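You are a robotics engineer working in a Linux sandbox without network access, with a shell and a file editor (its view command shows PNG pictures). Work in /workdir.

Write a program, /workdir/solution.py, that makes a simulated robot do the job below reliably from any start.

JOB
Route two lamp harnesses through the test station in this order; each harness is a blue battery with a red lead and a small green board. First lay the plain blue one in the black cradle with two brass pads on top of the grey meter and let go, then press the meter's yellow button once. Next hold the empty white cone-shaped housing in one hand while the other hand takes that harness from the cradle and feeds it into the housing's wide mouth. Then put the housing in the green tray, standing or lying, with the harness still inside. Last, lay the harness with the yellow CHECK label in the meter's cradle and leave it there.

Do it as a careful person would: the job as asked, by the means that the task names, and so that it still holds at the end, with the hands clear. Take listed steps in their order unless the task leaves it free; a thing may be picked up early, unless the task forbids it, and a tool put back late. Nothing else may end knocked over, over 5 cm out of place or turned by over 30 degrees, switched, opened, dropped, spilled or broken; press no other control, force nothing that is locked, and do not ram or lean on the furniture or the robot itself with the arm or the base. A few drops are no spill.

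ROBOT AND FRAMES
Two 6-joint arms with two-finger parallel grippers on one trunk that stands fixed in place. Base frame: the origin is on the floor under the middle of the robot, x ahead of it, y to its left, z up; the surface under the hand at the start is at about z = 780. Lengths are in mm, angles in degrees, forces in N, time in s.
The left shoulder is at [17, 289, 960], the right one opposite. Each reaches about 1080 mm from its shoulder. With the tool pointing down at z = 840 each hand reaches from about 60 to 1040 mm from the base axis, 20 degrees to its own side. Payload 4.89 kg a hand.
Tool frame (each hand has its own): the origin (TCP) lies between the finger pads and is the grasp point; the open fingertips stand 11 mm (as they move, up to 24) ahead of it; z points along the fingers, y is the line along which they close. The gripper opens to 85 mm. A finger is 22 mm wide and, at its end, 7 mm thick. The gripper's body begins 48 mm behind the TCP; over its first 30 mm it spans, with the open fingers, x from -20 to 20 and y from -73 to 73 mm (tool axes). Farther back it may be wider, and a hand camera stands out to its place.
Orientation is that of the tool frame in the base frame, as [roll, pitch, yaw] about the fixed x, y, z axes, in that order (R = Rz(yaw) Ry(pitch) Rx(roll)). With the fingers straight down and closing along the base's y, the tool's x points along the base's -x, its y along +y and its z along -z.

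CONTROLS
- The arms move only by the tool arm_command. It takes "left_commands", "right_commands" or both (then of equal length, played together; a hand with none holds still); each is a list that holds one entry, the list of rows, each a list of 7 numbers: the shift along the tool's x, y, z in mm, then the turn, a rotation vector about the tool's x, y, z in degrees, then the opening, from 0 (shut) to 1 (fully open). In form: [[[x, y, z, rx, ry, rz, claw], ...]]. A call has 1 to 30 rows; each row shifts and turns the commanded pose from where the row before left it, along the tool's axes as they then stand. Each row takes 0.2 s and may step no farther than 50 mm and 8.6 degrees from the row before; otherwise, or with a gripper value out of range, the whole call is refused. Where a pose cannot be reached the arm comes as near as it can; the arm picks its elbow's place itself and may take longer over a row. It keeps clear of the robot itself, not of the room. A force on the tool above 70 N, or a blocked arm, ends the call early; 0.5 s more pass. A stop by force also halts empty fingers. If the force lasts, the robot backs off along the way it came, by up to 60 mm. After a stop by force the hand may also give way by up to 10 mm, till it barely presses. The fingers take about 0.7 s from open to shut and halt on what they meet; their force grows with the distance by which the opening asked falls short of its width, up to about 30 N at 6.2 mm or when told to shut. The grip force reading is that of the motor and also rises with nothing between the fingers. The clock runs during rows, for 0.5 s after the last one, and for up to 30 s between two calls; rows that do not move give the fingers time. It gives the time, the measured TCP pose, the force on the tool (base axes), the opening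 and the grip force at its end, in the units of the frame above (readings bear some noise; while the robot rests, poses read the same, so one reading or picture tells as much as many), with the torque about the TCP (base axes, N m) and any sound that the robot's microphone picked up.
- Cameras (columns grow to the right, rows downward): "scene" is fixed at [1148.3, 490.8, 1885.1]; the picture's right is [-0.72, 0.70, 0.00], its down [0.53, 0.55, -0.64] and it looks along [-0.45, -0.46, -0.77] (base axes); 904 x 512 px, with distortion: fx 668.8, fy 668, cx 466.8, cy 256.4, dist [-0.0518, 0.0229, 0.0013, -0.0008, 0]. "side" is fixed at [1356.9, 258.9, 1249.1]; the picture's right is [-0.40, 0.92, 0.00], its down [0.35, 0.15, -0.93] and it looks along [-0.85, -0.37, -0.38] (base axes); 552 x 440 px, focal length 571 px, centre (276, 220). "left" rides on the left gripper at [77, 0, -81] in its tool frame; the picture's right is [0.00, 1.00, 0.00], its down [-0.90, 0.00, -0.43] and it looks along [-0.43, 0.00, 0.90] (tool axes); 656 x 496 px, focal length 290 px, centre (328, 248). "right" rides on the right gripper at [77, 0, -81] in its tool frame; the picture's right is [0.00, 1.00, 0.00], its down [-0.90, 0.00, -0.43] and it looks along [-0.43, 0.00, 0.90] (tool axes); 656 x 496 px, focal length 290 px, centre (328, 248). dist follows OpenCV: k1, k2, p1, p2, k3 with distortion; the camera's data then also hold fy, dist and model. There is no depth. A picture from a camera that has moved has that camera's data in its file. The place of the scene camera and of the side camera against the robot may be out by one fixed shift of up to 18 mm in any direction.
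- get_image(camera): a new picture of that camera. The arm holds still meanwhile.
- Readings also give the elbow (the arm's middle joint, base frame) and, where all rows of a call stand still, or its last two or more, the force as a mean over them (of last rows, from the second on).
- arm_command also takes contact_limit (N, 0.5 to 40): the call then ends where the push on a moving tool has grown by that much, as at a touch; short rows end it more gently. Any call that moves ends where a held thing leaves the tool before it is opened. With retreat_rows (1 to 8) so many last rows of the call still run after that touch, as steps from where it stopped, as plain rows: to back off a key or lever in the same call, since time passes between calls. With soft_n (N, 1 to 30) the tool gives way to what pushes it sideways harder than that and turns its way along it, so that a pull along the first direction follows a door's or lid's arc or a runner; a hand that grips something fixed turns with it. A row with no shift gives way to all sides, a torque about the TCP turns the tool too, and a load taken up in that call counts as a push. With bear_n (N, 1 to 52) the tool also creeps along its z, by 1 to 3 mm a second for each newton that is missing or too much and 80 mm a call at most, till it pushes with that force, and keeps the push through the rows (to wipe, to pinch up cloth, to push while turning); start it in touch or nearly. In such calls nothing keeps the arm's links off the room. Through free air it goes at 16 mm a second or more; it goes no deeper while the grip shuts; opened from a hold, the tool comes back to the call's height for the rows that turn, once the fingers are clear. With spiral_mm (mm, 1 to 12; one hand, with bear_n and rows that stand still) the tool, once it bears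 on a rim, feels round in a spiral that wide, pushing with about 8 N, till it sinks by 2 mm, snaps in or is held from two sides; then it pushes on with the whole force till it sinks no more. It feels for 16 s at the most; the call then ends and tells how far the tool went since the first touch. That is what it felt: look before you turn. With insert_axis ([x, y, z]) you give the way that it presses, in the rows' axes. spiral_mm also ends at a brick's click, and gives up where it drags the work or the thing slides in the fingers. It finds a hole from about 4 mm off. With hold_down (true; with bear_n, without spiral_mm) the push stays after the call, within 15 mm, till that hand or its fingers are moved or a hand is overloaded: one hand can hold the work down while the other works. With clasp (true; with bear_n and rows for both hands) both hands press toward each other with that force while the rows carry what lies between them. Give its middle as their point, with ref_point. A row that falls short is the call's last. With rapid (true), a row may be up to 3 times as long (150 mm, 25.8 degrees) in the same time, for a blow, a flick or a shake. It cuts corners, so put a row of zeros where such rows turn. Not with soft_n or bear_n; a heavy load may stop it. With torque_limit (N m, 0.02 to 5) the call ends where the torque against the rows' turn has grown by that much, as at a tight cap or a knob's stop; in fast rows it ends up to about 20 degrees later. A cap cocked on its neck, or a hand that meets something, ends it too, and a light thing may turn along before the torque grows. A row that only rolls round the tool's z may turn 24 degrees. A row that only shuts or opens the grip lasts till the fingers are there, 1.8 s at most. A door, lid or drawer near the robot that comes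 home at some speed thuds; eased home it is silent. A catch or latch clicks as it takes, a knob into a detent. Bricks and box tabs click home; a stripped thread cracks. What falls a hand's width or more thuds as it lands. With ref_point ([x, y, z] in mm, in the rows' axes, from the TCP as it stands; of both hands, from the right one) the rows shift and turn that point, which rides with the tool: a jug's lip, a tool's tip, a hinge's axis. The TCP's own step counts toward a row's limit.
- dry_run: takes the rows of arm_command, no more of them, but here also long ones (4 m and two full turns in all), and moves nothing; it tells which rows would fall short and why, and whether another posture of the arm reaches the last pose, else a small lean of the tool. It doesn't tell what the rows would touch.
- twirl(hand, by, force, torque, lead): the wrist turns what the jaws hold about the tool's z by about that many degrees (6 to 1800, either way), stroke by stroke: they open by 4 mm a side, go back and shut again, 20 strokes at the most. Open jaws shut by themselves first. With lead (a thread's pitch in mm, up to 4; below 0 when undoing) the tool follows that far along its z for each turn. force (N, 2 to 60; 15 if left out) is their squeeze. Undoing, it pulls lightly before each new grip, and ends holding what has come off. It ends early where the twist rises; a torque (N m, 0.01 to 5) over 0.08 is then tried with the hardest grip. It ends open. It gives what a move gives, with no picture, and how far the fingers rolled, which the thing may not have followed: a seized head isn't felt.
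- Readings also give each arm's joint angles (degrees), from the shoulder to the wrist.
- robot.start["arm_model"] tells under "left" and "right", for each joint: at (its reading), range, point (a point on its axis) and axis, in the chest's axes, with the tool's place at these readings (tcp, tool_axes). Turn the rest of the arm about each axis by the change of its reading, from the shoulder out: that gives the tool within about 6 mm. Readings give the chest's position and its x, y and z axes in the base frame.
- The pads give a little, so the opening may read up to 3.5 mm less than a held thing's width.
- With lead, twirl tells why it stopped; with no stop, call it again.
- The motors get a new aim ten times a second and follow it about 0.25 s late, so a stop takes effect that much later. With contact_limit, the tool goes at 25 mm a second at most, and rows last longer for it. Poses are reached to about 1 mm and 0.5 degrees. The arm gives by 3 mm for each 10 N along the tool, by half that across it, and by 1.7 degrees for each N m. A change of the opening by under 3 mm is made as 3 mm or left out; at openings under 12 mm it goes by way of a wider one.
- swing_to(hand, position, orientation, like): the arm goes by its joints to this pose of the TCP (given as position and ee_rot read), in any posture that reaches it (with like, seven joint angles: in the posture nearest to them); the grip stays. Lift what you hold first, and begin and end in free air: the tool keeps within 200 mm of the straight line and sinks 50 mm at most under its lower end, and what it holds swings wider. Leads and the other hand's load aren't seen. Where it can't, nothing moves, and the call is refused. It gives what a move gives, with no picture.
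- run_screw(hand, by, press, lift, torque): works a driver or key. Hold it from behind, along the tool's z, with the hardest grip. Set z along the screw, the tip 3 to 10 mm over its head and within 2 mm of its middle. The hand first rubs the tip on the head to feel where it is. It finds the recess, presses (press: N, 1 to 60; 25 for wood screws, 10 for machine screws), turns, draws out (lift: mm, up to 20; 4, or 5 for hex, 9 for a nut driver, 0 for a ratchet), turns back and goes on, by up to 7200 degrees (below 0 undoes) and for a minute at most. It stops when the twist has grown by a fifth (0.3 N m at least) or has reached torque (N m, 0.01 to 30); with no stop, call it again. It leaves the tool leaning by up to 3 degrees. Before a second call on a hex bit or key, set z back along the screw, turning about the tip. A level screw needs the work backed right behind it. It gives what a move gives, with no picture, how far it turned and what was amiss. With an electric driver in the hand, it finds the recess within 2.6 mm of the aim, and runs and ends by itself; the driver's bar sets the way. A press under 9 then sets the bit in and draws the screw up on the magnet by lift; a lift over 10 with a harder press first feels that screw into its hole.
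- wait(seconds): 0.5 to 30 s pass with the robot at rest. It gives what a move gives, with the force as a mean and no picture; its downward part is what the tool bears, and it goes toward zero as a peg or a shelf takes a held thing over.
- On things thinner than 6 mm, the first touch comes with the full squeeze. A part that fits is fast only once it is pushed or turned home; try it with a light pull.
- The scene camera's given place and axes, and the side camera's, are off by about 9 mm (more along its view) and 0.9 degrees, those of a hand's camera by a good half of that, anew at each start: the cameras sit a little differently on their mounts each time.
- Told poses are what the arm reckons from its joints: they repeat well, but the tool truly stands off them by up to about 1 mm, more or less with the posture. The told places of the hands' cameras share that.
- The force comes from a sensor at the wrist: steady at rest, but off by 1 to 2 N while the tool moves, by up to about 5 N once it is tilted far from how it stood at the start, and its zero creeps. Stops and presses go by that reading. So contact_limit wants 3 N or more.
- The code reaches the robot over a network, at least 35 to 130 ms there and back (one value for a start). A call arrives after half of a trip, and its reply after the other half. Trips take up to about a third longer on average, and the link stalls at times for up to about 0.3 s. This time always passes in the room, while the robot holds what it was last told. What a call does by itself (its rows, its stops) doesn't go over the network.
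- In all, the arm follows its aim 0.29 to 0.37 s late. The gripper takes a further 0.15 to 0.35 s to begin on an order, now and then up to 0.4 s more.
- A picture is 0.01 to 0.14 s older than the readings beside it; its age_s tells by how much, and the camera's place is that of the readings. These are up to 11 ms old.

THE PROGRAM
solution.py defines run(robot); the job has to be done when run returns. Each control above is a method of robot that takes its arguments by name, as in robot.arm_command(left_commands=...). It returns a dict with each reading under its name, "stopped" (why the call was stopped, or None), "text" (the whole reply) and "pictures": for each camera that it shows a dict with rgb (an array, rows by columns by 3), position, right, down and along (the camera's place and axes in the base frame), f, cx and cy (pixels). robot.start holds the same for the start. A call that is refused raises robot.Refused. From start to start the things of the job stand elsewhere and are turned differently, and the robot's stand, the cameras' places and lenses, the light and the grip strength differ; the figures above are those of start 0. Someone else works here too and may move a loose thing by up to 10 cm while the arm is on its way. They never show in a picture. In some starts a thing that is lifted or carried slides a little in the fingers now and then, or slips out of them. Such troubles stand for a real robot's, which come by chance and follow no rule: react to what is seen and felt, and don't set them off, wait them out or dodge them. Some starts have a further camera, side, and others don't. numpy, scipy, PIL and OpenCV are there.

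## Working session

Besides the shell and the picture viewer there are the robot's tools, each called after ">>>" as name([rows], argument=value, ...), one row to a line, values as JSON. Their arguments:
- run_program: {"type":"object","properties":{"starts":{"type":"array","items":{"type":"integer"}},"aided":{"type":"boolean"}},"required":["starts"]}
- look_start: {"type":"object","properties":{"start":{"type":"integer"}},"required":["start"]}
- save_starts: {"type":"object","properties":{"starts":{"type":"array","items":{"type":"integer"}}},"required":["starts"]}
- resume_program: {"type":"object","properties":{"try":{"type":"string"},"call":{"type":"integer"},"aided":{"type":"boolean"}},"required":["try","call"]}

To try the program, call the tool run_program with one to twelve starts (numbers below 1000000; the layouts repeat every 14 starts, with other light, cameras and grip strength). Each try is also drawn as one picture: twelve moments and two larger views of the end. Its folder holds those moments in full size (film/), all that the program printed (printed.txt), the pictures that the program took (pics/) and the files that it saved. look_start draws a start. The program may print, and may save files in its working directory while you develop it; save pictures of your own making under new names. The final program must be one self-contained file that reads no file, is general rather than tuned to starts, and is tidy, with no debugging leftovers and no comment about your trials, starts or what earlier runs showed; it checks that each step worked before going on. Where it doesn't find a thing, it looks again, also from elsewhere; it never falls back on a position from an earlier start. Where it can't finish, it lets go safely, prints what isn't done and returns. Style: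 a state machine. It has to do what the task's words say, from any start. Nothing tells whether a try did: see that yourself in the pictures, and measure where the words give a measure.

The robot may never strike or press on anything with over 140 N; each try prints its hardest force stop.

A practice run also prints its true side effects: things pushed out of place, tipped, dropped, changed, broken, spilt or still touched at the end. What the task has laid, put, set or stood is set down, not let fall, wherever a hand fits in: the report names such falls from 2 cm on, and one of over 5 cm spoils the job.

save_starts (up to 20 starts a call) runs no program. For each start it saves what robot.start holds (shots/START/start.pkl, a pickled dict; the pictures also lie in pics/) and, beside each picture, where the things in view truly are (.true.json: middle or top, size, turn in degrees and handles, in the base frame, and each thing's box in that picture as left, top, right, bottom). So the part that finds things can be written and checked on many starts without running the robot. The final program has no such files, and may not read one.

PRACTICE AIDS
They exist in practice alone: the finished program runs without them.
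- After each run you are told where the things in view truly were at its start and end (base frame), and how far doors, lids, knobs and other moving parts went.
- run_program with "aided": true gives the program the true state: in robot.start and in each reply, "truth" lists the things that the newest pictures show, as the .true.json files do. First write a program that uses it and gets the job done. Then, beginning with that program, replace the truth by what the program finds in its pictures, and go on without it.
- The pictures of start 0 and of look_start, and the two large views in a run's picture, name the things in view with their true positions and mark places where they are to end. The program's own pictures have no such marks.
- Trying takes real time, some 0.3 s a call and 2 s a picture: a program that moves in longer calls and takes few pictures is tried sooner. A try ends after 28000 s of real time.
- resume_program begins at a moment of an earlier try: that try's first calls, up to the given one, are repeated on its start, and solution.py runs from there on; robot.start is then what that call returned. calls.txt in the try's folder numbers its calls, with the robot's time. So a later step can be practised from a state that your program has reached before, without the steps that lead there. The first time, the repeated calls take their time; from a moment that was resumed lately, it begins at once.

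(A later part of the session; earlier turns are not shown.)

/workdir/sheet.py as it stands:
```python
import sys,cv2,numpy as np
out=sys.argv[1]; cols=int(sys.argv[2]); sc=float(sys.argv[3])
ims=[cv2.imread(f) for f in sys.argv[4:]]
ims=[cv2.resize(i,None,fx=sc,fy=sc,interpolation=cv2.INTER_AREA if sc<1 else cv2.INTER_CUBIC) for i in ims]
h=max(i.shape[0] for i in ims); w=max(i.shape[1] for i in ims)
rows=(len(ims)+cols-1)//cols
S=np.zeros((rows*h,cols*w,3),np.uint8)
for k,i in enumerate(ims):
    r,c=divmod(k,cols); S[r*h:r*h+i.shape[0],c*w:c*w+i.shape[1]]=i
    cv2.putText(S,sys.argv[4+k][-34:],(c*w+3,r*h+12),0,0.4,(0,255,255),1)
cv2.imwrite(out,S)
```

View /workdir/v/a.png

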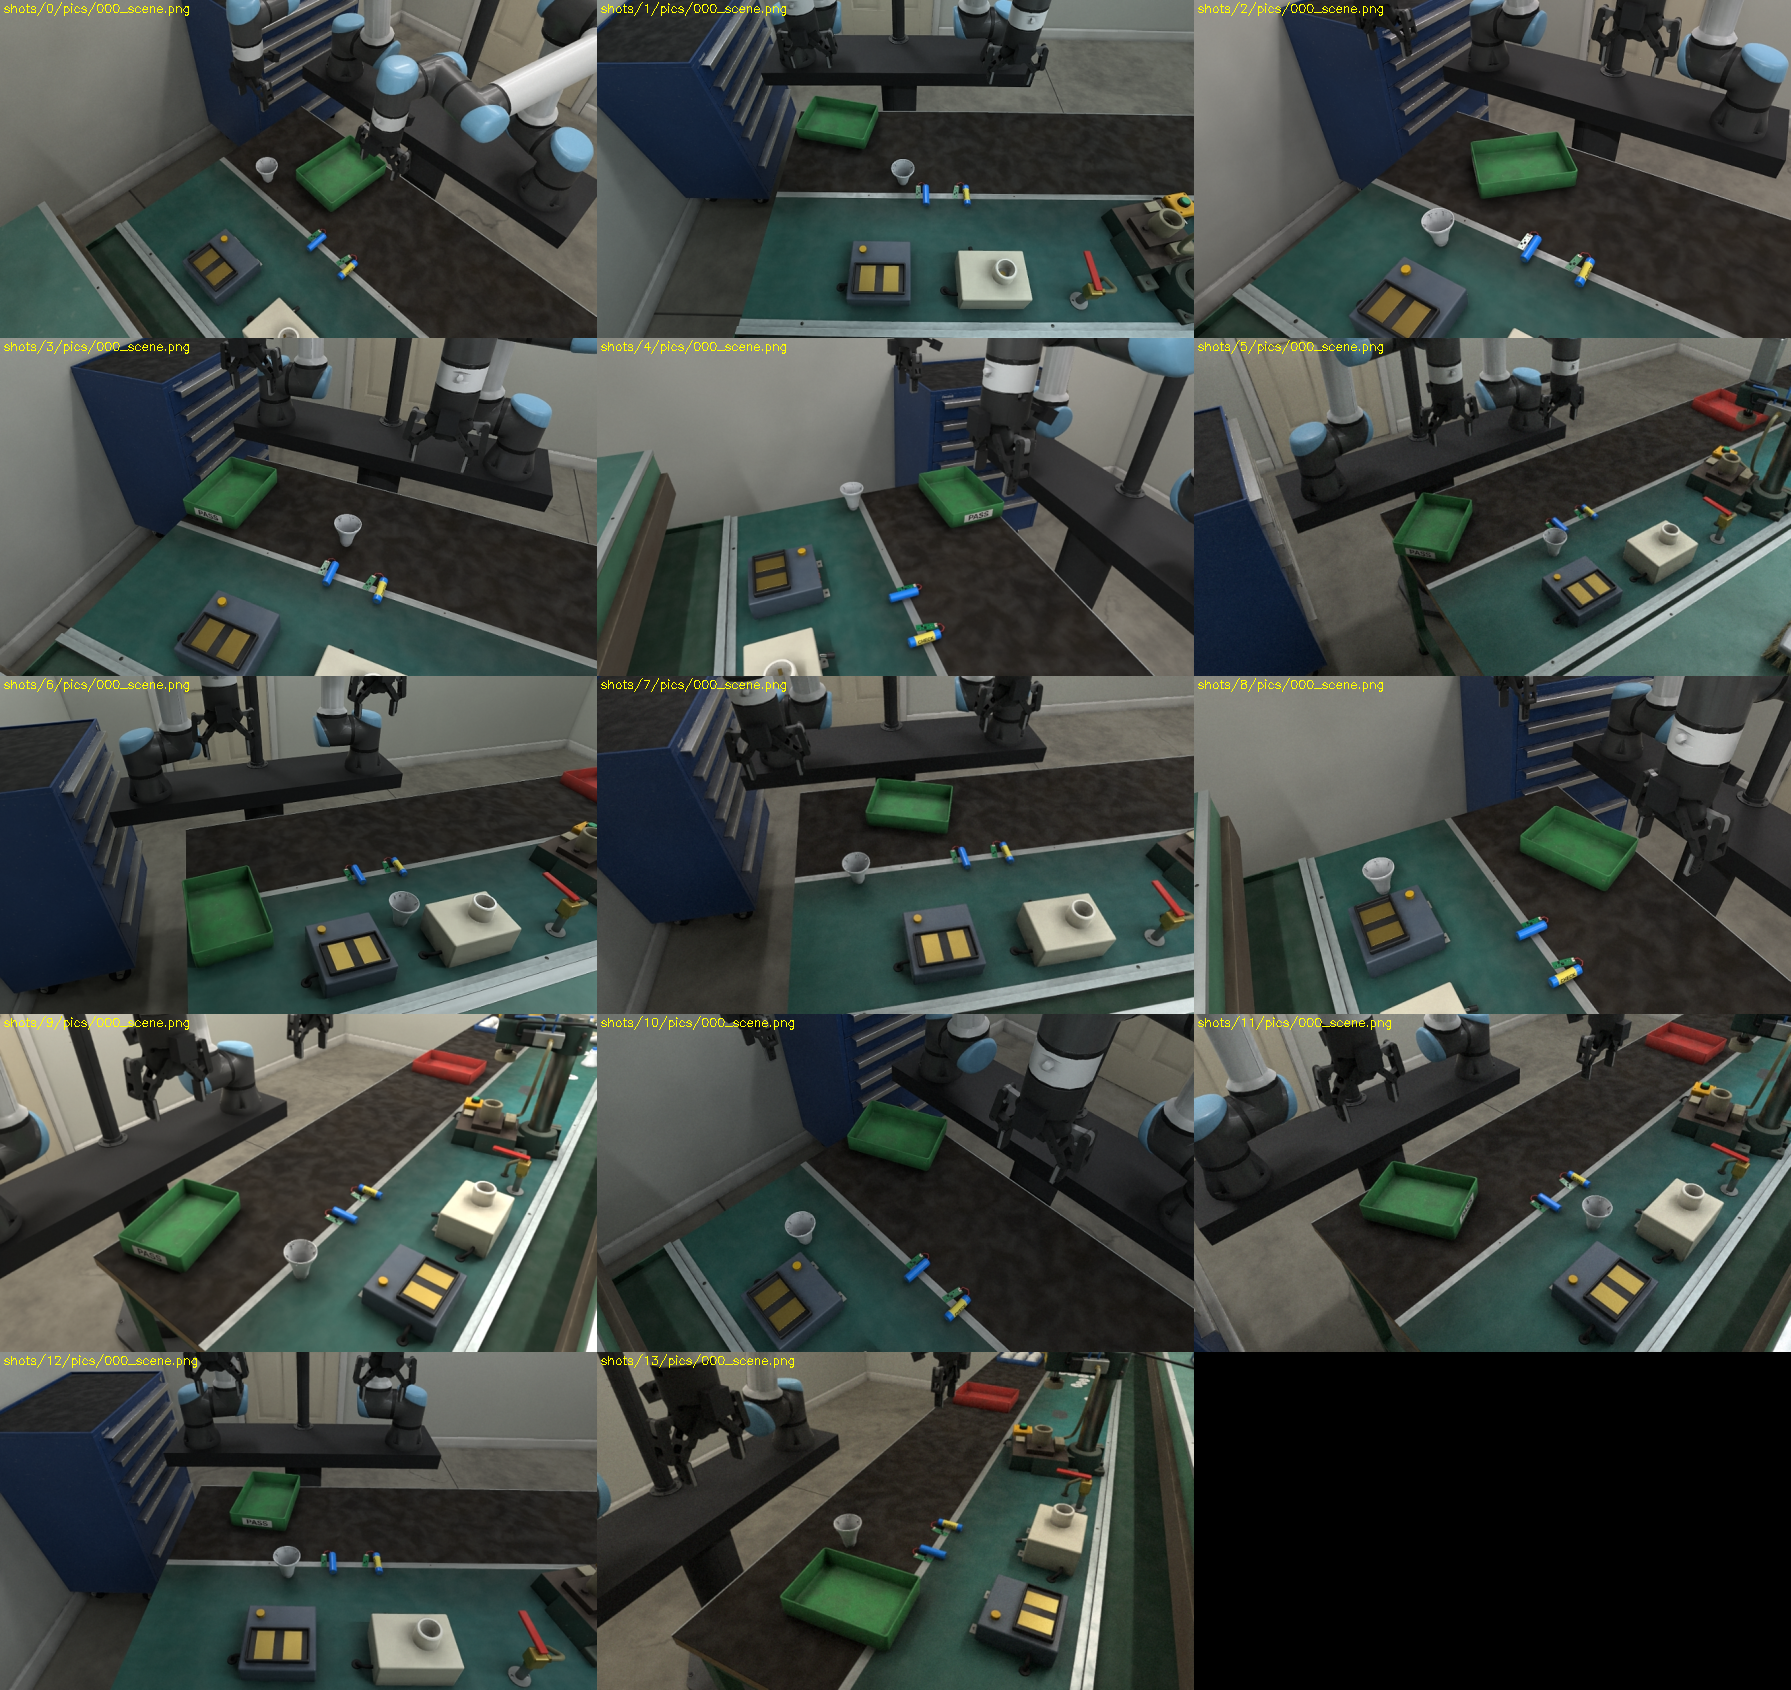

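View /workdir/v/b.png

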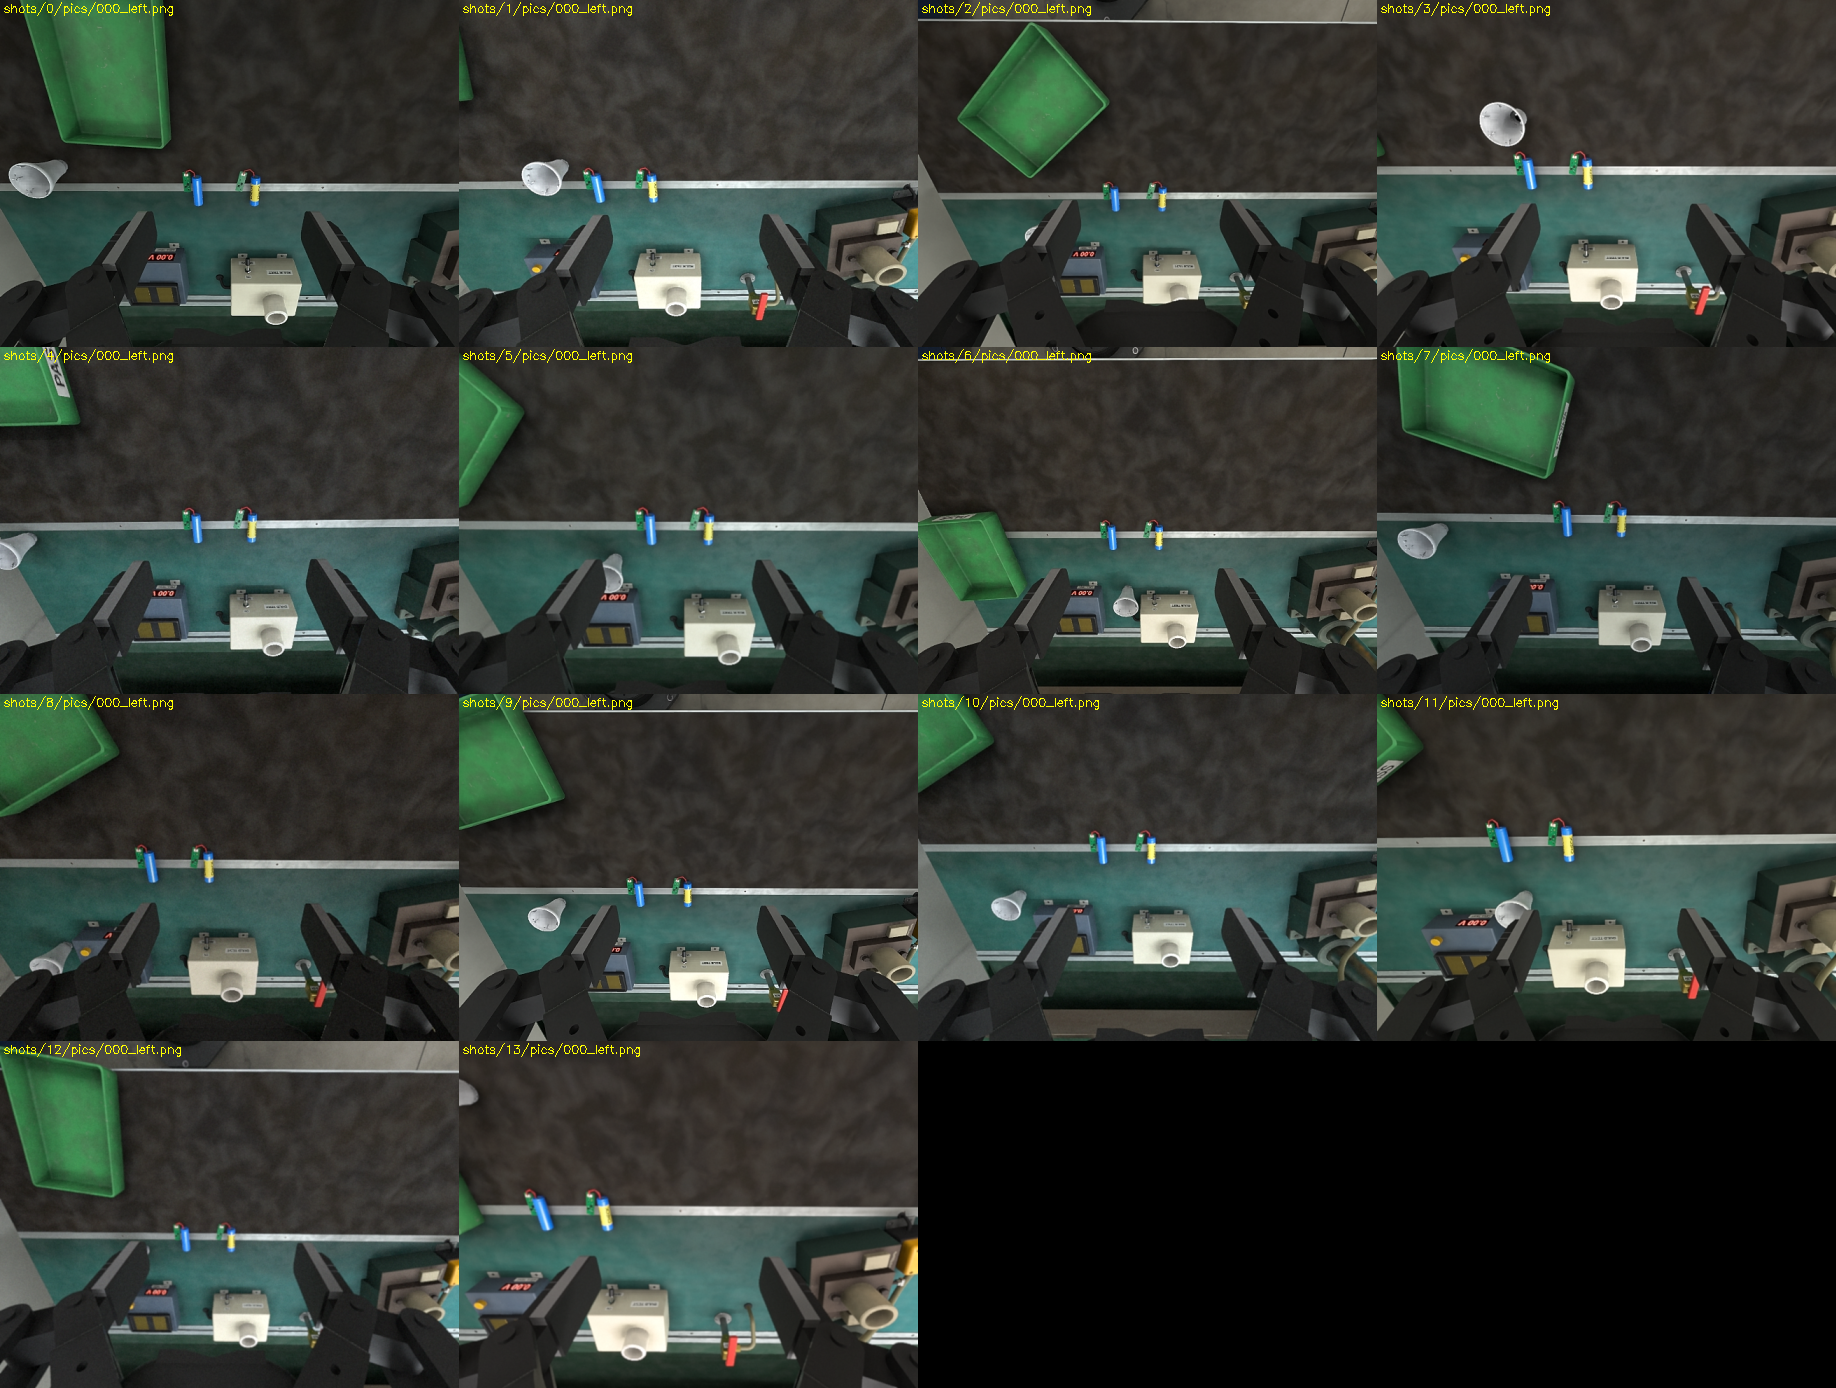

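```bash
cd /workdir; mkdir -p dev; cat > dev/xlib.py <<'E'
import numpy as np, cv2, json, time, os
from scipy.spatial.transform import Rotation as Rot
np.set_printoptions(precision=1, suppress=True, linewidth=160)
def unit(v):
    v=np.asarray(v,float); return v/np.linalg.norm(v)
def frame(z,x):
    z=unit(z); x=np.asarray(x,float); x=unit(x-z*(x@z)); return np.column_stack([x,np.cross(z,x),z])
def tilted(az,tilt,cam_out=True,roll=0):
    a=np.radians(az); t=np.radians(tilt)
    h=np.array([np.cos(a),np.sin(a),0]); z=np.sin(t)*h-np.cos(t)*np.array([0,0,1.]); x=np.cos(t)*h+np.sin(t)*np.array([0,0,1.])
    R=frame(z,x if cam_out else -x)
    return Rot.from_rotvec(h*np.radians(roll)).as_matrix()@R
class X:
    def __init__(s,robot):
        s.r=robot; s.last=robot.start; s.claw={h:min(1,robot.start[h+'_finger_gap']/85) for h in('left','right')}; s.n=0
    def pose(s,h):
        return np.array(s.last[h+'_position'],float),Rot.from_euler('xyz',s.last[h+'_ee_rot'],degrees=True).as_matrix()
    def rows(s,p0,R0,p,R,claw,step=30,ang=7):
        rv=Rot.from_matrix(R0.T@R).as_rotvec()
        n=int(max(1,np.ceil(np.linalg.norm(p-p0)/step),np.ceil(np.degrees(np.linalg.norm(rv))/ang)))
        out=[]
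        for k in range(n):
            Rk=R0@Rot.from_rotvec(rv*k/n).as_matrix()
            out.append([*map(float,Rk.T@(p-p0)/n),*map(float,np.degrees(rv)/n),float(claw)])
        return out
    def go(s,h,p=None,R=None,claw=None,step=30,ang=7,quiet=False,**kw):
        p0,R0=s.pose(h); p=p0 if p is None else np.array(p,float); R=R0 if R is None else R
        if claw is not None: s.claw[h]=claw
        rows=s.rows(p0,R0,p,R,s.claw[h],step,ang)
        for k in range(0,len(rows),30):
            s.last=s.r.arm_command(**{h+'_commands':[rows[k:k+30]]},**kw)
            if s.last['stopped']: break
        p1,R1=s.pose(h)
        if not quiet: print('go',h,p,'err',p1-p,'%.1f'%np.degrees(Rot.from_matrix(R1.T@R).magnitude()),'q',np.array(s.last[h+'_joint angles']),'F',s.last[h+'_force'],'gap',s.last[h+'_finger_gap'],s.last[h+'_grip_force'],'stop',s.last['stopped'],'t',s.last['time_s'])
        return s.last
    def grip(s,h,gap): return s.go(h,claw=gap/85)
    def swing(s,h,p,R,like=None):
        kw={} if like is None else {'like':list(map(float,like))}
        s.last=s.r.swing_to(hand=h,position=list(map(float,p)),orientation=list(map(float,Rot.from_matrix(R).as_euler('xyz',degrees=True))),**kw)
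        p1,R1=s.pose(h)
        print('swing',h,np.array(p),'err',p1-p,'q',np.array(s.last[h+'_joint angles']),s.last['stopped'],'t',s.last['time_s'])
    def pic(s,c):
        r=s.r.get_image(camera=c); return r['pictures'][c]
E
cat > dev/e1.py <<'E'
def run(robot):
    x=X(robot)
    print(os.getcwd(), os.listdir('.'))
    D=tilted(0,0,False)
    r=x.go('left',[720,50,900],D); print(r['text']); print(r.keys(), r['pictures'].keys())
    x.pic('left')
    x.go('left',[735,45,830],D); x.pic('left')
    x.go('left',[735,160,830],D); r=robot.get_image(camera='left'); print(r['text']); print(r.keys())
    x.go('left',[735,160,950],D)
    x.go('right',[690,-223,900],D); x.pic('right')
    x.go('right',[710,-223,875],D); x.pic('right')
    x.go('right',[690,-223,1000],D)
    x.go('right',[560,-223,900],tilted(0,30,False)); x.pic('right')
    x.go('right',[600,-223,1050],D)
    x.go('right',[800,-150,1000],tilted(20,10,False)); x.pic('right')
    x.go('right',[860,-110,920],tilted(20,10,False)); x.pic('right')
    x.go('right',[900,-100,920],tilted(20,10,False)); x.pic('right')
    rows=x.rows(*x.pose('right'),np.array([1005,-20,900.]),D,1,step=100,ang=30)
    r=robot.dry_run(right_commands=[rows]); print(r)
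E
cat dev/xlib.py dev/e1.py > solution.py
```

```text
(no output)
```

>>> run_program(starts=[0], aided=true)

```text
start 0: the program ran to its end; ended at 24 s after 22 calls; force stops 0; side effects: none; picture: runs/002_start0/film.png
truly, at the start (base frame, mm): battery middle [688.0, 50.0, 789.0], turned -90.0 degrees; meter cradle top [955.0, -70.0, 836.0], turned -90.0 degrees; yellow test button middle [882.0, -115.0, 835.0], slid to -0.0 (shut 0.0, open 4.0); empty housing middle [633.0, -223.0, 816.0], turned 130.0 degrees; green pass tray top [457.0, -70.0, 784.0], turned -94.0 degrees; suspect battery middle [688.0, 170.0, 789.0], turned -90.0 degrees; driver board middle [668.0, 141.0, 782.0], turned to -0.0 degrees (shut 0.0, open 170.0); driver board middle [670.0, 27.0, 782.0], turned to -0.0 degrees (shut 0.0, open 170.0); green pass tray middle [457.0, -70.0, 805.0], turned -94.0 degrees; tester mains switch middle [873.0, 160.0, 812.0], turned to -24.0 degrees (shut -24.0, open 24.0)
truly, at the end (base frame, mm): battery middle [688.0, 50.0, 789.0], turned -90.0 degrees; meter cradle top [955.0, -70.0, 836.0], turned -90.0 degrees; yellow test button middle [882.0, -115.0, 835.0], slid to -0.0 (shut 0.0, open 4.0); empty housing middle [633.0, -223.0, 816.0], turned 130.0 degrees; green pass tray top [457.0, -70.0, 784.0], turned -94.0 degrees; suspect battery middle [688.0, 170.0, 789.0], turned -90.0 degrees; driver board middle [668.0, 141.0, 782.0], turned to -0.0 degrees (shut 0.0, open 170.0); battery lead middle [651.0, 166.0, 789.0], turned to 0.0 degrees (shut 0.0, open 110.0); battery lead middle [643.0, 162.0, 787.0], turned to 0.0 degrees (shut 0.0, open 110.0); battery lead middle [648.0, 146.0, 785.0], turned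 to 0.0 degrees (shut 0.0, open 110.0); battery lead middle [641.0, 152.0, 786.0], turned to -0.0 degrees (shut 0.0, open 110.0); tester mains switch middle [873.0, 160.0, 812.0], turned to -24.0 degrees (shut -24.0, open 24.0); battery lead middle [651.0, 46.0, 789.0], turned to -0.0 degrees (shut 0.0, open 110.0); battery lead middle [643.0, 42.0, 787.0], turned to 0.2 degrees (shut 0.0, open 110.0); driver board middle [670.0, 27.0, 782.0], turned to -0.0 degrees (shut 0.0, open 170.0); sprung thread contact middle [950.0, 206.0, 871.0], slid to -0.0 (shut 0.0, open 4.0)
truly, parts that move: yellow test button slides from 0 (shut) to 4 (open) mm: -0 at the start, -0 to -0 on the way, -0 at the end; driver board turns from 0 (shut) to 170 (open) degrees: -0 at the start, -0 to -0 on the way, -0 at the end; driver board turns from 0 (shut) to 170 (open) degrees: -0 at the start, -0 to -0 on the way, -0 at the end; tester mains switch turns from -24 (shut) to 24 (open) degrees: -24 at the start, -24 to -24 on the way, -24 at the end; sprung thread contact slides from 0 (shut) to 4 (open) mm: -0 at the start, -0 to -0 on the way, -0 at the end; battery lead turns from 0 (shut) to 110 (open) degrees: -0 at the start, -0 to -0 on the way, -0 at the end; battery lead turns from 0 (shut) to 110 (open) degrees: 0.2 at the start, 0.2 to 0.2 on the way, 0.2 at the end; battery lead turns from 0 (shut) to 110 (open) degrees: -0 at the start, -0 to -0 on the way, -0 at the end
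5.0], 'yaw': -90.0, 'tilt': 90, 'foot_top_z': [780.0, 799.0]}, {'name': 'meter cradle', 'top': [955.0, -70.0, 836.0], 'size': [116.0, 66.0], 'yaw': -90.0}, {'name': 'yellow test button', 'centre': [882.0, -115.0, 835.0], 'moves': 'slides', 'axis': [0.0, 0.0, -1.0], 'now': -0.0, 'shut_open': [0.0, 4.0]}, {'name': 'empty housing', 'centre': [633.0, -223.0, 816.0], 'size': [67.0, 67.0, 72.0], 'yaw': 130.0, 'tilt': 0, 'foot_top_z': [780.0, 852.0]}, {'name': 'green pass tray', 'top': [457.0, -70.0, 784.0], 'size': [158.0, 228.0], 'yaw': -94.0}, {'name': 'suspect battery', 'centre': [688.0, 170.0, 789.0], 'size': [18.0, 18.0, 65.0], 'yaw': -90.0, 'tilt': 90, 'foot_top_z': [780.0, 799.0]}, {'name': 'driver board', 'centre': [668.0, 141.0, 782.0], 'moves': 'turns', 'axis': [0.97, -0.22, -0.11], 'pivot': [652.0, 145.0, 785.0], 'now': -0.0, 'shut_open': [0.0, 170.0]}, {'name': 'battery lead', 'centre': [651.0, 166.0, 789.0], 'moves': 'turns', 'axis': [-0.09, -0.24, 0.97], 'pivot': [655.0, 167.0, 789.0], 'now': 0.0, 'shut_open': [0.0, 110.0]}, {'name': 'battery lead', 'centre': [643.0, 162.0, 787.0], 'moves': 'turns', 'axis': [0.76, -0.64, -0.09], 'pivot': [646.0, 165.0, 788.0], 'now': 0.0, 'shut_open': [0.0, 110.0]}, {'name': 'battery lead', 'centre': [648.0, 146.0, 785.0], 'moves': 'turns', 'axis': [0.05, -0.27, 0.96], 'pivot': [643.0, 147.0, 786.0], 'now': 0.0, 'shut_open': [0.0, 110.0]}, {'name': 'battery lead', 'centre': [641.0, 152.0, 786.0], 'moves': 'turns', 'axis': [-0.12, -0.13, 0.98], 'pivot': [640.0, 158.0, 787.0], 'now': -0.0, 'shut_open': [0.0, 110.0]}, {'name': 'tester mains switch', 'centre': [873.0, 160.0, 812.0], 'handles': [[868.0, 160.0, 810.0]], 'moves': 'turns', 'axis': [0.0, 1.0, 0.0], 'pivot': [890.0, 160.0, 820.0], 'now': -24.0, 'shut_open': [-24.0, 24.0]},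 {'name': 'battery lead', 'centre': [651.0, 46.0, 789.0], 'moves': 'turns', 'axis': [-0.08, -0.29, 0.95], 'pivot': [655.0, 47.0, 789.0], 'now': -0.0, 'shut_open': [0.0, 110.0]}, {'name': 'battery lead', 'centre': [643.0, 42.0, 787.0], 'moves': 'turns', 'axis': [0.81, -0.57, -0.11], 'pivot': [646.0, 45.0, 788.0], 'now': 0.2, 'shut_open': [0.0, 110.0]}, {'name': 'driver board', 'centre': [670.0, 27.0, 782.0], 'moves': 'turns', 'axis': [0.97, -0.22, -0.11], 'pivot': [653.0, 28.0, 785.0], 'now': -0.0, 'shut_open': [0.0, 170.0]}, {'name': 'sprung thread contact', 'centre': [950.0, 206.0, 871.0], 'moves': 'slides', 'axis': [0.0, -1.0, 0.0], 'now': -0.0, 'shut_open': [0.0, 4.0]}], 'pictures': {}}
```

```bash
cd /workdir/runs/002_start0; ls . pics film; cut -c1-420 printed.txt | head -90; cat calls.txt | cut -c1-150 | head -8
```

```text
.:
calls.txt
film
film.png
pics
printed.txt
solution.py

film:
00_0s.png
01_0s.png
02_7s.png
03_7s.png
04_12s.png
05_12s.png
06_18s.png
07_18s.png
08_23s.png
09_23s.png
10_24s.png
11_24s.png

pics:
000_left.json
000_left.png
000_right.json
000_right.png
000_scene.json
000_scene.png
000_side.json
000_side.png
002_left.json
002_left.png
004_left.json
004_left.png
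007_left.json
007_left.png
010_right.json
010_right.png
013_right.json
013_right.png
016_right.json
016_right.png
020_right.json
020_right.png
022_right.json
022_right.png
025_right.json
025_right.png
/workdir/runs/002_start0 ['.link', 'solution.py', 'printed.txt', 'pics']
go left [720.  50. 900.] err [ 0.4 -0.1  0. ] 0.2 q [ 19.1  41.    0.   69.7 110.5  90.   19. ] F [0.0, 0.1, 0.1] gap 85.1 0.1 stop None t 2.5
time_s: 2.5
left_position: [720.4, 49.9, 900.0]
left_ee_rot: [-180.0, -0.2, 179.9]
left_force: [0.0, 0.1, 0.1]
left_moment: [-0.02, 0.0, 0.0]
left_finger_gap: 85.1
left_grip_force: 0.1
left_joint angles: [19.1, 41.0, 0.0, 69.7, 110.5, 90.0, 19.0]
left_elbow: [320.9, 322.0, 1281.1]
right_position: [622.5, -266.2, 1087.6]
right_ee_rot: [-180.0, 0.0, 180.0]
right_force: [0.2, 0.0, -0.3]
right_moment: [0.02, 0.03, 0.0]
right_finger_gap: 85.1
right_grip_force: 0.1
right_joint angles: [2.0, 10.6, 0.0, 86.4, 97.1, 90.0, 2.0]
right_elbow: [138.2, -410.1, 1378.0]
left joints allow a turn about the tool's z of: [190.0, -150.0]
chest position: [-0.0, -0.1, 960.0]
chest axes: [[1.0, -0.0001, 0.0], [0.0001, 1.0, 0.0], [0.0, 0.0, 1.0]]
dict_keys(['stopped', 'text', 'time_s', 'left_position', 'left_ee_rot', 'left_force', 'left_moment', 'left_finger_gap', 'left_grip_force', 'left_joint angles', 'left_elbow', 'right_position', 'right_ee_rot', 'right_force', 'right_moment', 'right_finger_gap', 'right_grip_force', 'right_joint angles', 'right_elbow', "left joints allow a turn about the tool's z of", 'chest position', 'chest axes', 'truth', 'pictures']) 
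go left [735.  45. 830.] err [-0.7 -0.5 -0.1] 0.1 q [ 19.1  47.    0.   69.9 116.8  89.9  19. ] F [0.1, 0.6, 0.3] gap 85.1 0.1 stop None t 4.0
go left [735. 160. 830.] err [ 0.1  0.5 -0.1] 0.4 q [ 10.4  40.9   0.   81.5 122.7  90.2  10.3] F [0.1, 0.0, -0.2] gap 85.1 0.1 stop None t 6.6
taken
dict_keys(['stopped', 'text', 'taken', 'truth', 'pictures'])
go left [735. 160. 950.] err [ 0.2 -0.4 -0.2] 0.5 q [ 10.3  33.9   0.   74.1 108.2  89.8  10.8] F [0.0, 0.4, -0.3] gap 85.1 0.1 stop None t 8.5
go right [ 690. -223.  900.] err [-1.   0.8 -0.4] 0.1 q [  5.7  28.6   0.   90.5 119.1  90.    5.7] F [0.2, -0.1, 0.1] gap 85.1 0.2 stop None t 10.6
go right [ 710. -223.  875.] err [ 0.5 -0.5  1. ] 0.1 q [  5.4  32.6   0.   88.  120.6  90.    5.4] F [-0.5, 0.3, -0.1] gap 85.1 0.1 stop None t 12.0
go right [ 690. -223. 1000.] err [-0.4 -0.1 -0.7] 0.2 q [  5.7  23.4   0.   82.7 106.3  90.    5.6] F [-0.2, 0.2, -0.5] gap 85.1 0.2 stop None t 13.8
go right [ 560. -223.  900.] err [ 0.2 -0.4  0.6] 0.2 q [  9.2  11.7   0.  131.9 173.3  94.7   7.8] F [1.3, 0.9, -1.3] gap 85.1 0.0 stop None t 15.8
go right [ 600. -223. 1050.] err [-0.1  0.  -0.4] 0.1 q [  6.6  10.4   0.   92.3 102.7  90.    6.5] F [-1.0, 0.0, -0.6] gap 85.1 0.1 stop None t 18.0
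go right [ 800. -150. 1000.] err [ 0.5 -0.3 -0.5] 0.2 q [  9.6  36.4   0.   65.6 111.7  88.  -10.2] F [-0.1, 0.3, -0.7] gap 85.1 0.0 stop None t 20.3
go right [ 860. -110.  920.] err [-0.1 -0.4 -0.3] 0.2 q [ 11.7  49.9   0.   53.7 113.5  88.4  -8.1] F [-0.1, 0.8, -0.3] gap 85.1 0.1 stop None t 22.0
go right [ 900. -100.  920.] err [ 0.1 -0.1  0.2] 0.2 q [ 12.   57.5   0.   39.4 106.9  88.8  -7.9] F [0.2, 0.2, -0.6] gap 85.1 0.1 stop None t 23.4
{'stopped': None, 'text': 'right hand would fall short: row 1, 2 (row 1: joint 3 at its end (1 is at the shoulder); short by 28.0 mm and 5.0 degrees; no clear posture reaches the last pose from here)', 'right hand would fall short': 'row 1, 2 (row 1: joint 3 at its end (1 is at the shoulder); short by 28.0 mm and 5.0 degrees; no clear posture reaches the last pose from here)', 'truth': [{'name': 'battery', 'centre': 
1 2.5 s arm_command
2 2.6 s get_image
3 4.0 s arm_command
4 4.1 s get_image
5 6.6 s arm_command
6 6.7 s get_image
7 8.5 s arm_command
8 10.6 s arm_command
```

```bash
cd /workdir; P=runs/002_start0/pics; python3 sheet.py v/a.png 3 1 $P/002_left.png $P/004_left.png $P/007_left.png $P/010_right.png $P/013_right.png $P/016_right.png $P/020_right.png $P/022_right.png $P/025_right.png
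```

```text
(no output)
```

View /workdir/v/a.png

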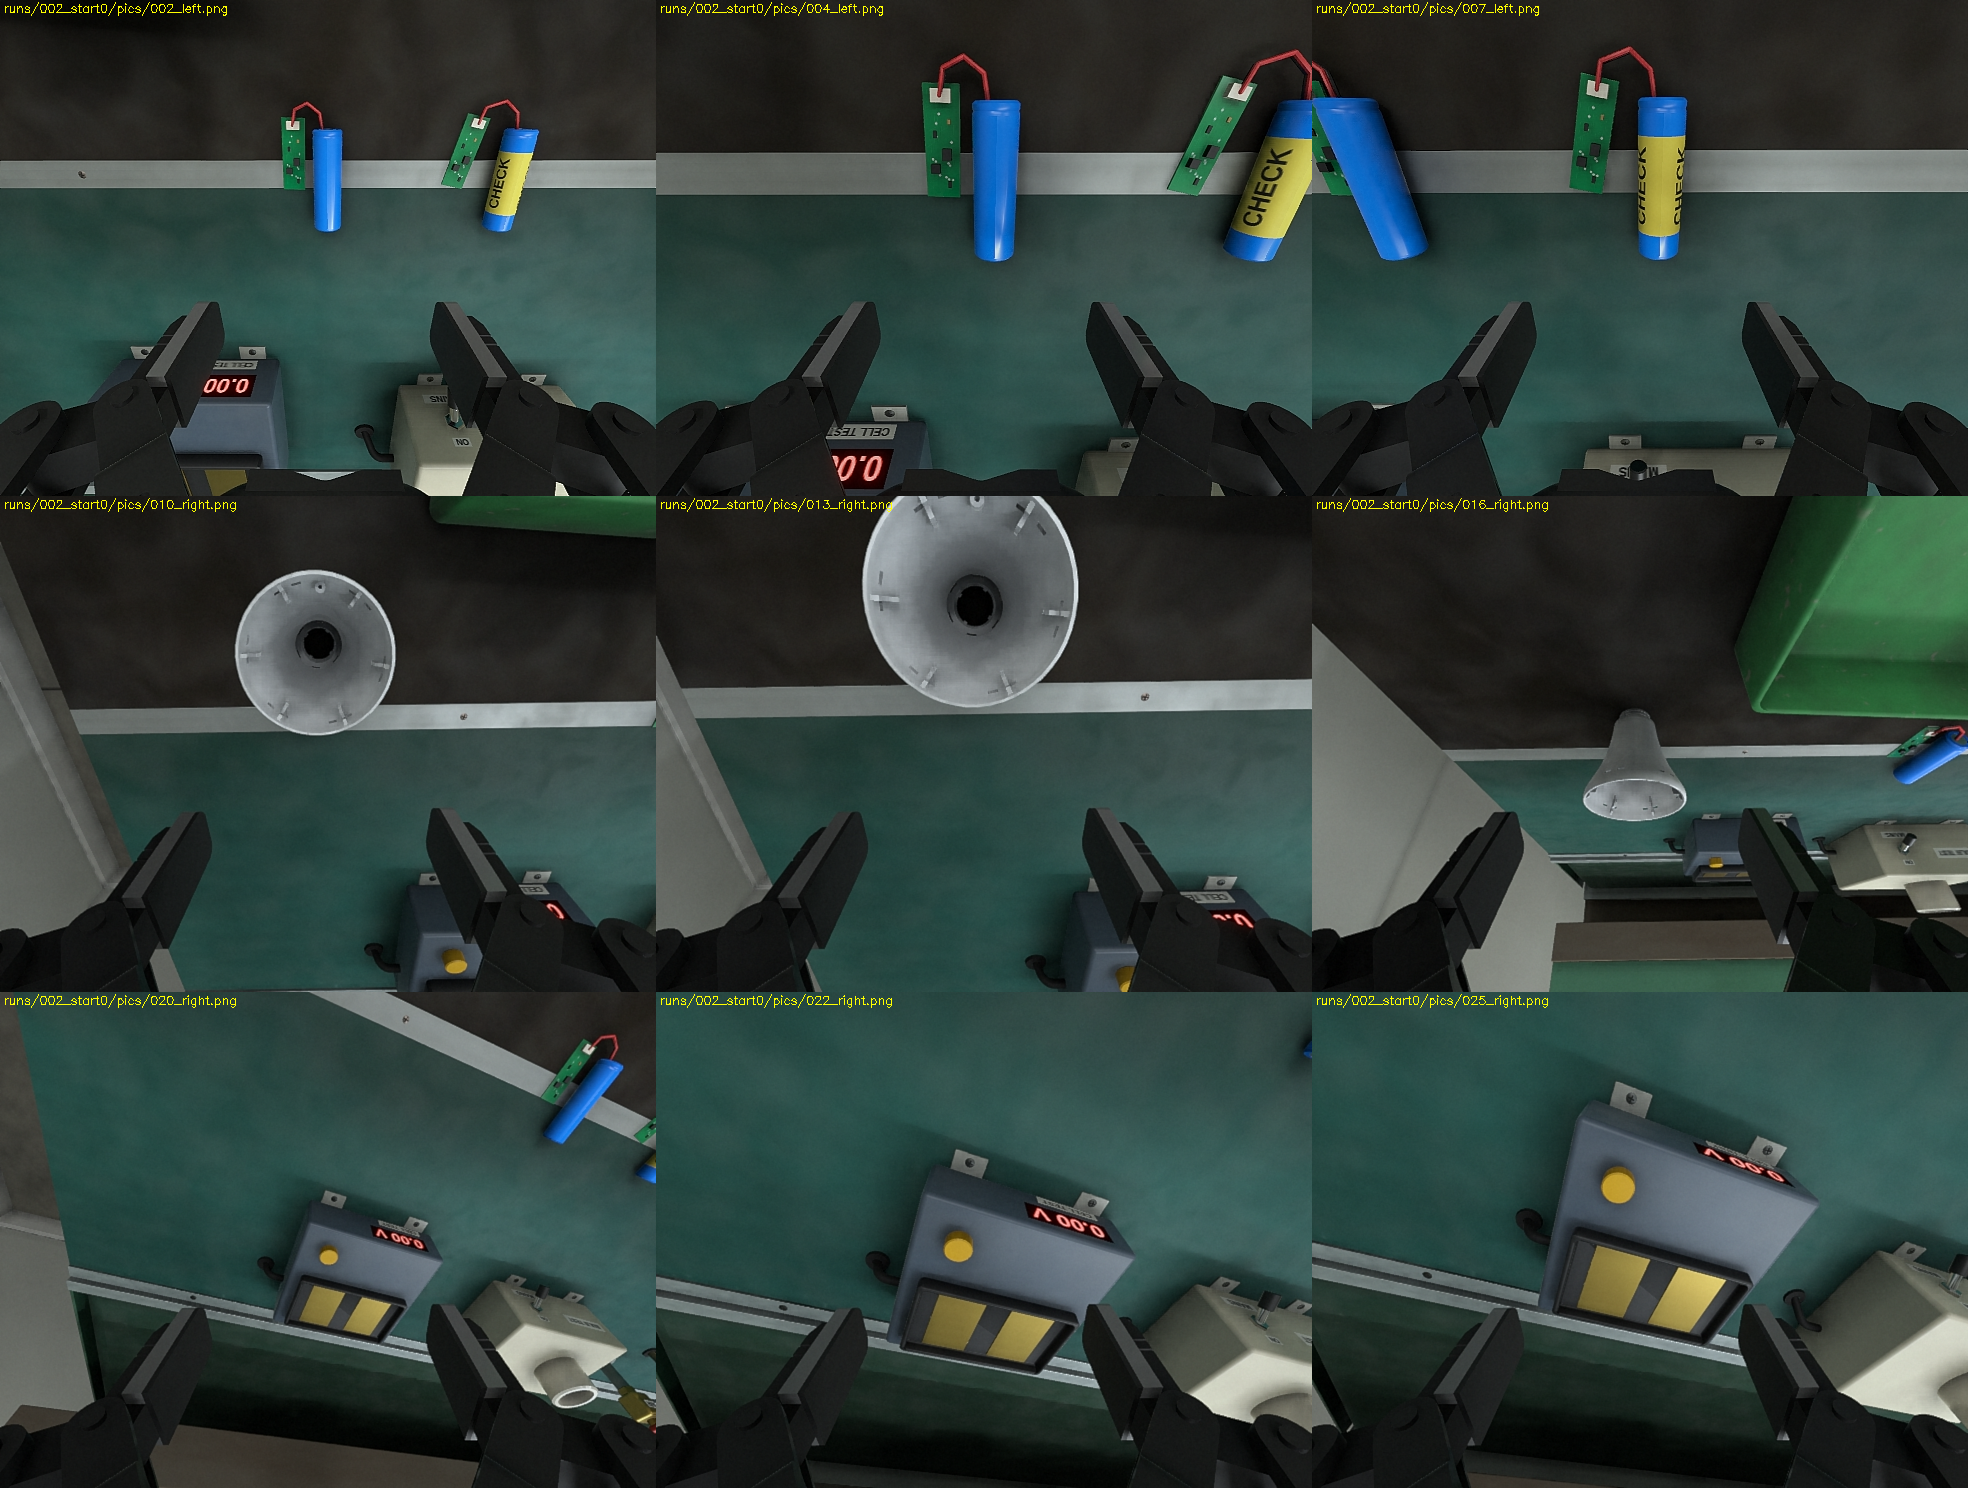

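```bash
cd /workdir; cat > dev/vt.py <<'E'
import numpy as np, cv2, json
np.set_printoptions(precision=1, suppress=True, linewidth=160)
def load(f):
    f=f[:-4] if f.endswith('.png') else f
    c=json.load(open(f+'.json')); c={k:(np.array(v,float) if isinstance(v,list) else v) for k,v in c.items()}
    c['rgb']=cv2.imread(f+'.png')[:,:,::-1].copy(); return c
def proj(c,P):
    d=np.asarray(P,float)-c['position']; z=d@c['along']; x=d@c['right']/z; y=d@c['down']/z
    if 'dist' in c:
        k1,k2,p1,p2,k3=c['dist']; r=x*x+y*y; g=1+k1*r+k2*r*r+k3*r**3
        x,y=x*g+2*p1*x*y+p2*(r+2*x*x),y*g+p1*(r+2*y*y)+2*p2*x*y
    return np.stack([c['cx']+c['f']*x,c['cy']+c.get('fy',c['f'])*y],-1)
def ray(c,u,v):
    return c['along']+c['right']*(u-c['cx'])/c['f']+c['down']*(v-c['cy'])/c['f']
def hit(c,u,v,z):
    d=ray(c,u,v); return c['position']+d*(z-c['position'][2])/d[2]
def rect(c,o,a,b,ha,hb,s,grid=10):
    o,a,b=map(lambda v:np.array(v,float),(o,a,b))
    A,B=np.meshgrid(np.arange(-ha*s,ha*s+1)/s,np.arange(-hb*s,hb*s+1)/s)
    uv=proj(c,o+A[...,None]*a+B[...,None]*b).astype(np.float32)-0.5
    im=cv2.remap(np.ascontiguousarray(c['rgb'][:,:,::-1]),uv[...,0],uv[...,1],cv2.INTER_CUBIC)
    if grid:
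        for i in range(-(ha//grid)*grid,ha+1,grid):
            for j in range(-(hb//grid)*grid,hb+1,grid):
                cv2.circle(im,(int((i+ha)*s),int((j+hb)*s)),2 if i==0 and j==0 else 1,(0,0,255),-1)
    return im
def tile(ims,cols):
    h=max(i.shape[0] for i in ims); w=max(i.shape[1] for i in ims); rows=(len(ims)+cols-1)//cols
    S=np.zeros((rows*h,cols*w,3),np.uint8)
    for k,i in enumerate(ims):
        r,c=divmod(k,cols); S[r*h:r*h+i.shape[0],c*w:c*w+i.shape[1]]=i
    return S
E
python3 - <<'E'
import sys; sys.path.insert(0,'dev')
from vt import *
P='runs/002_start0/pics/'
ims=[rect(load(P+'004_left'),[688,50,783],[0,1,0],[1,0,0],60,60,5),
rect(load(P+'016_right'),[633,-223,820],[0,-1,0],[0,0,-1],60,60,5),
rect(load(P+'010_right'),[633,-223,852],[0,1,0],[1,0,0],60,60,5),
rect(load(P+'025_right'),[935,-70,836],[0,1,0],[1,0,0],100,100,3),
rect(load(P+'022_right'),[935,-70,836],[0,1,0],[1,0,0],100,100,3),
rect(load(P+'000_side'),[633,-223,820],[-.55,.83,0],[0,0,-1],60,60,5),
]
cv2.imwrite('v/a.png',tile(ims,3))
E
```

```text
(no output)
```

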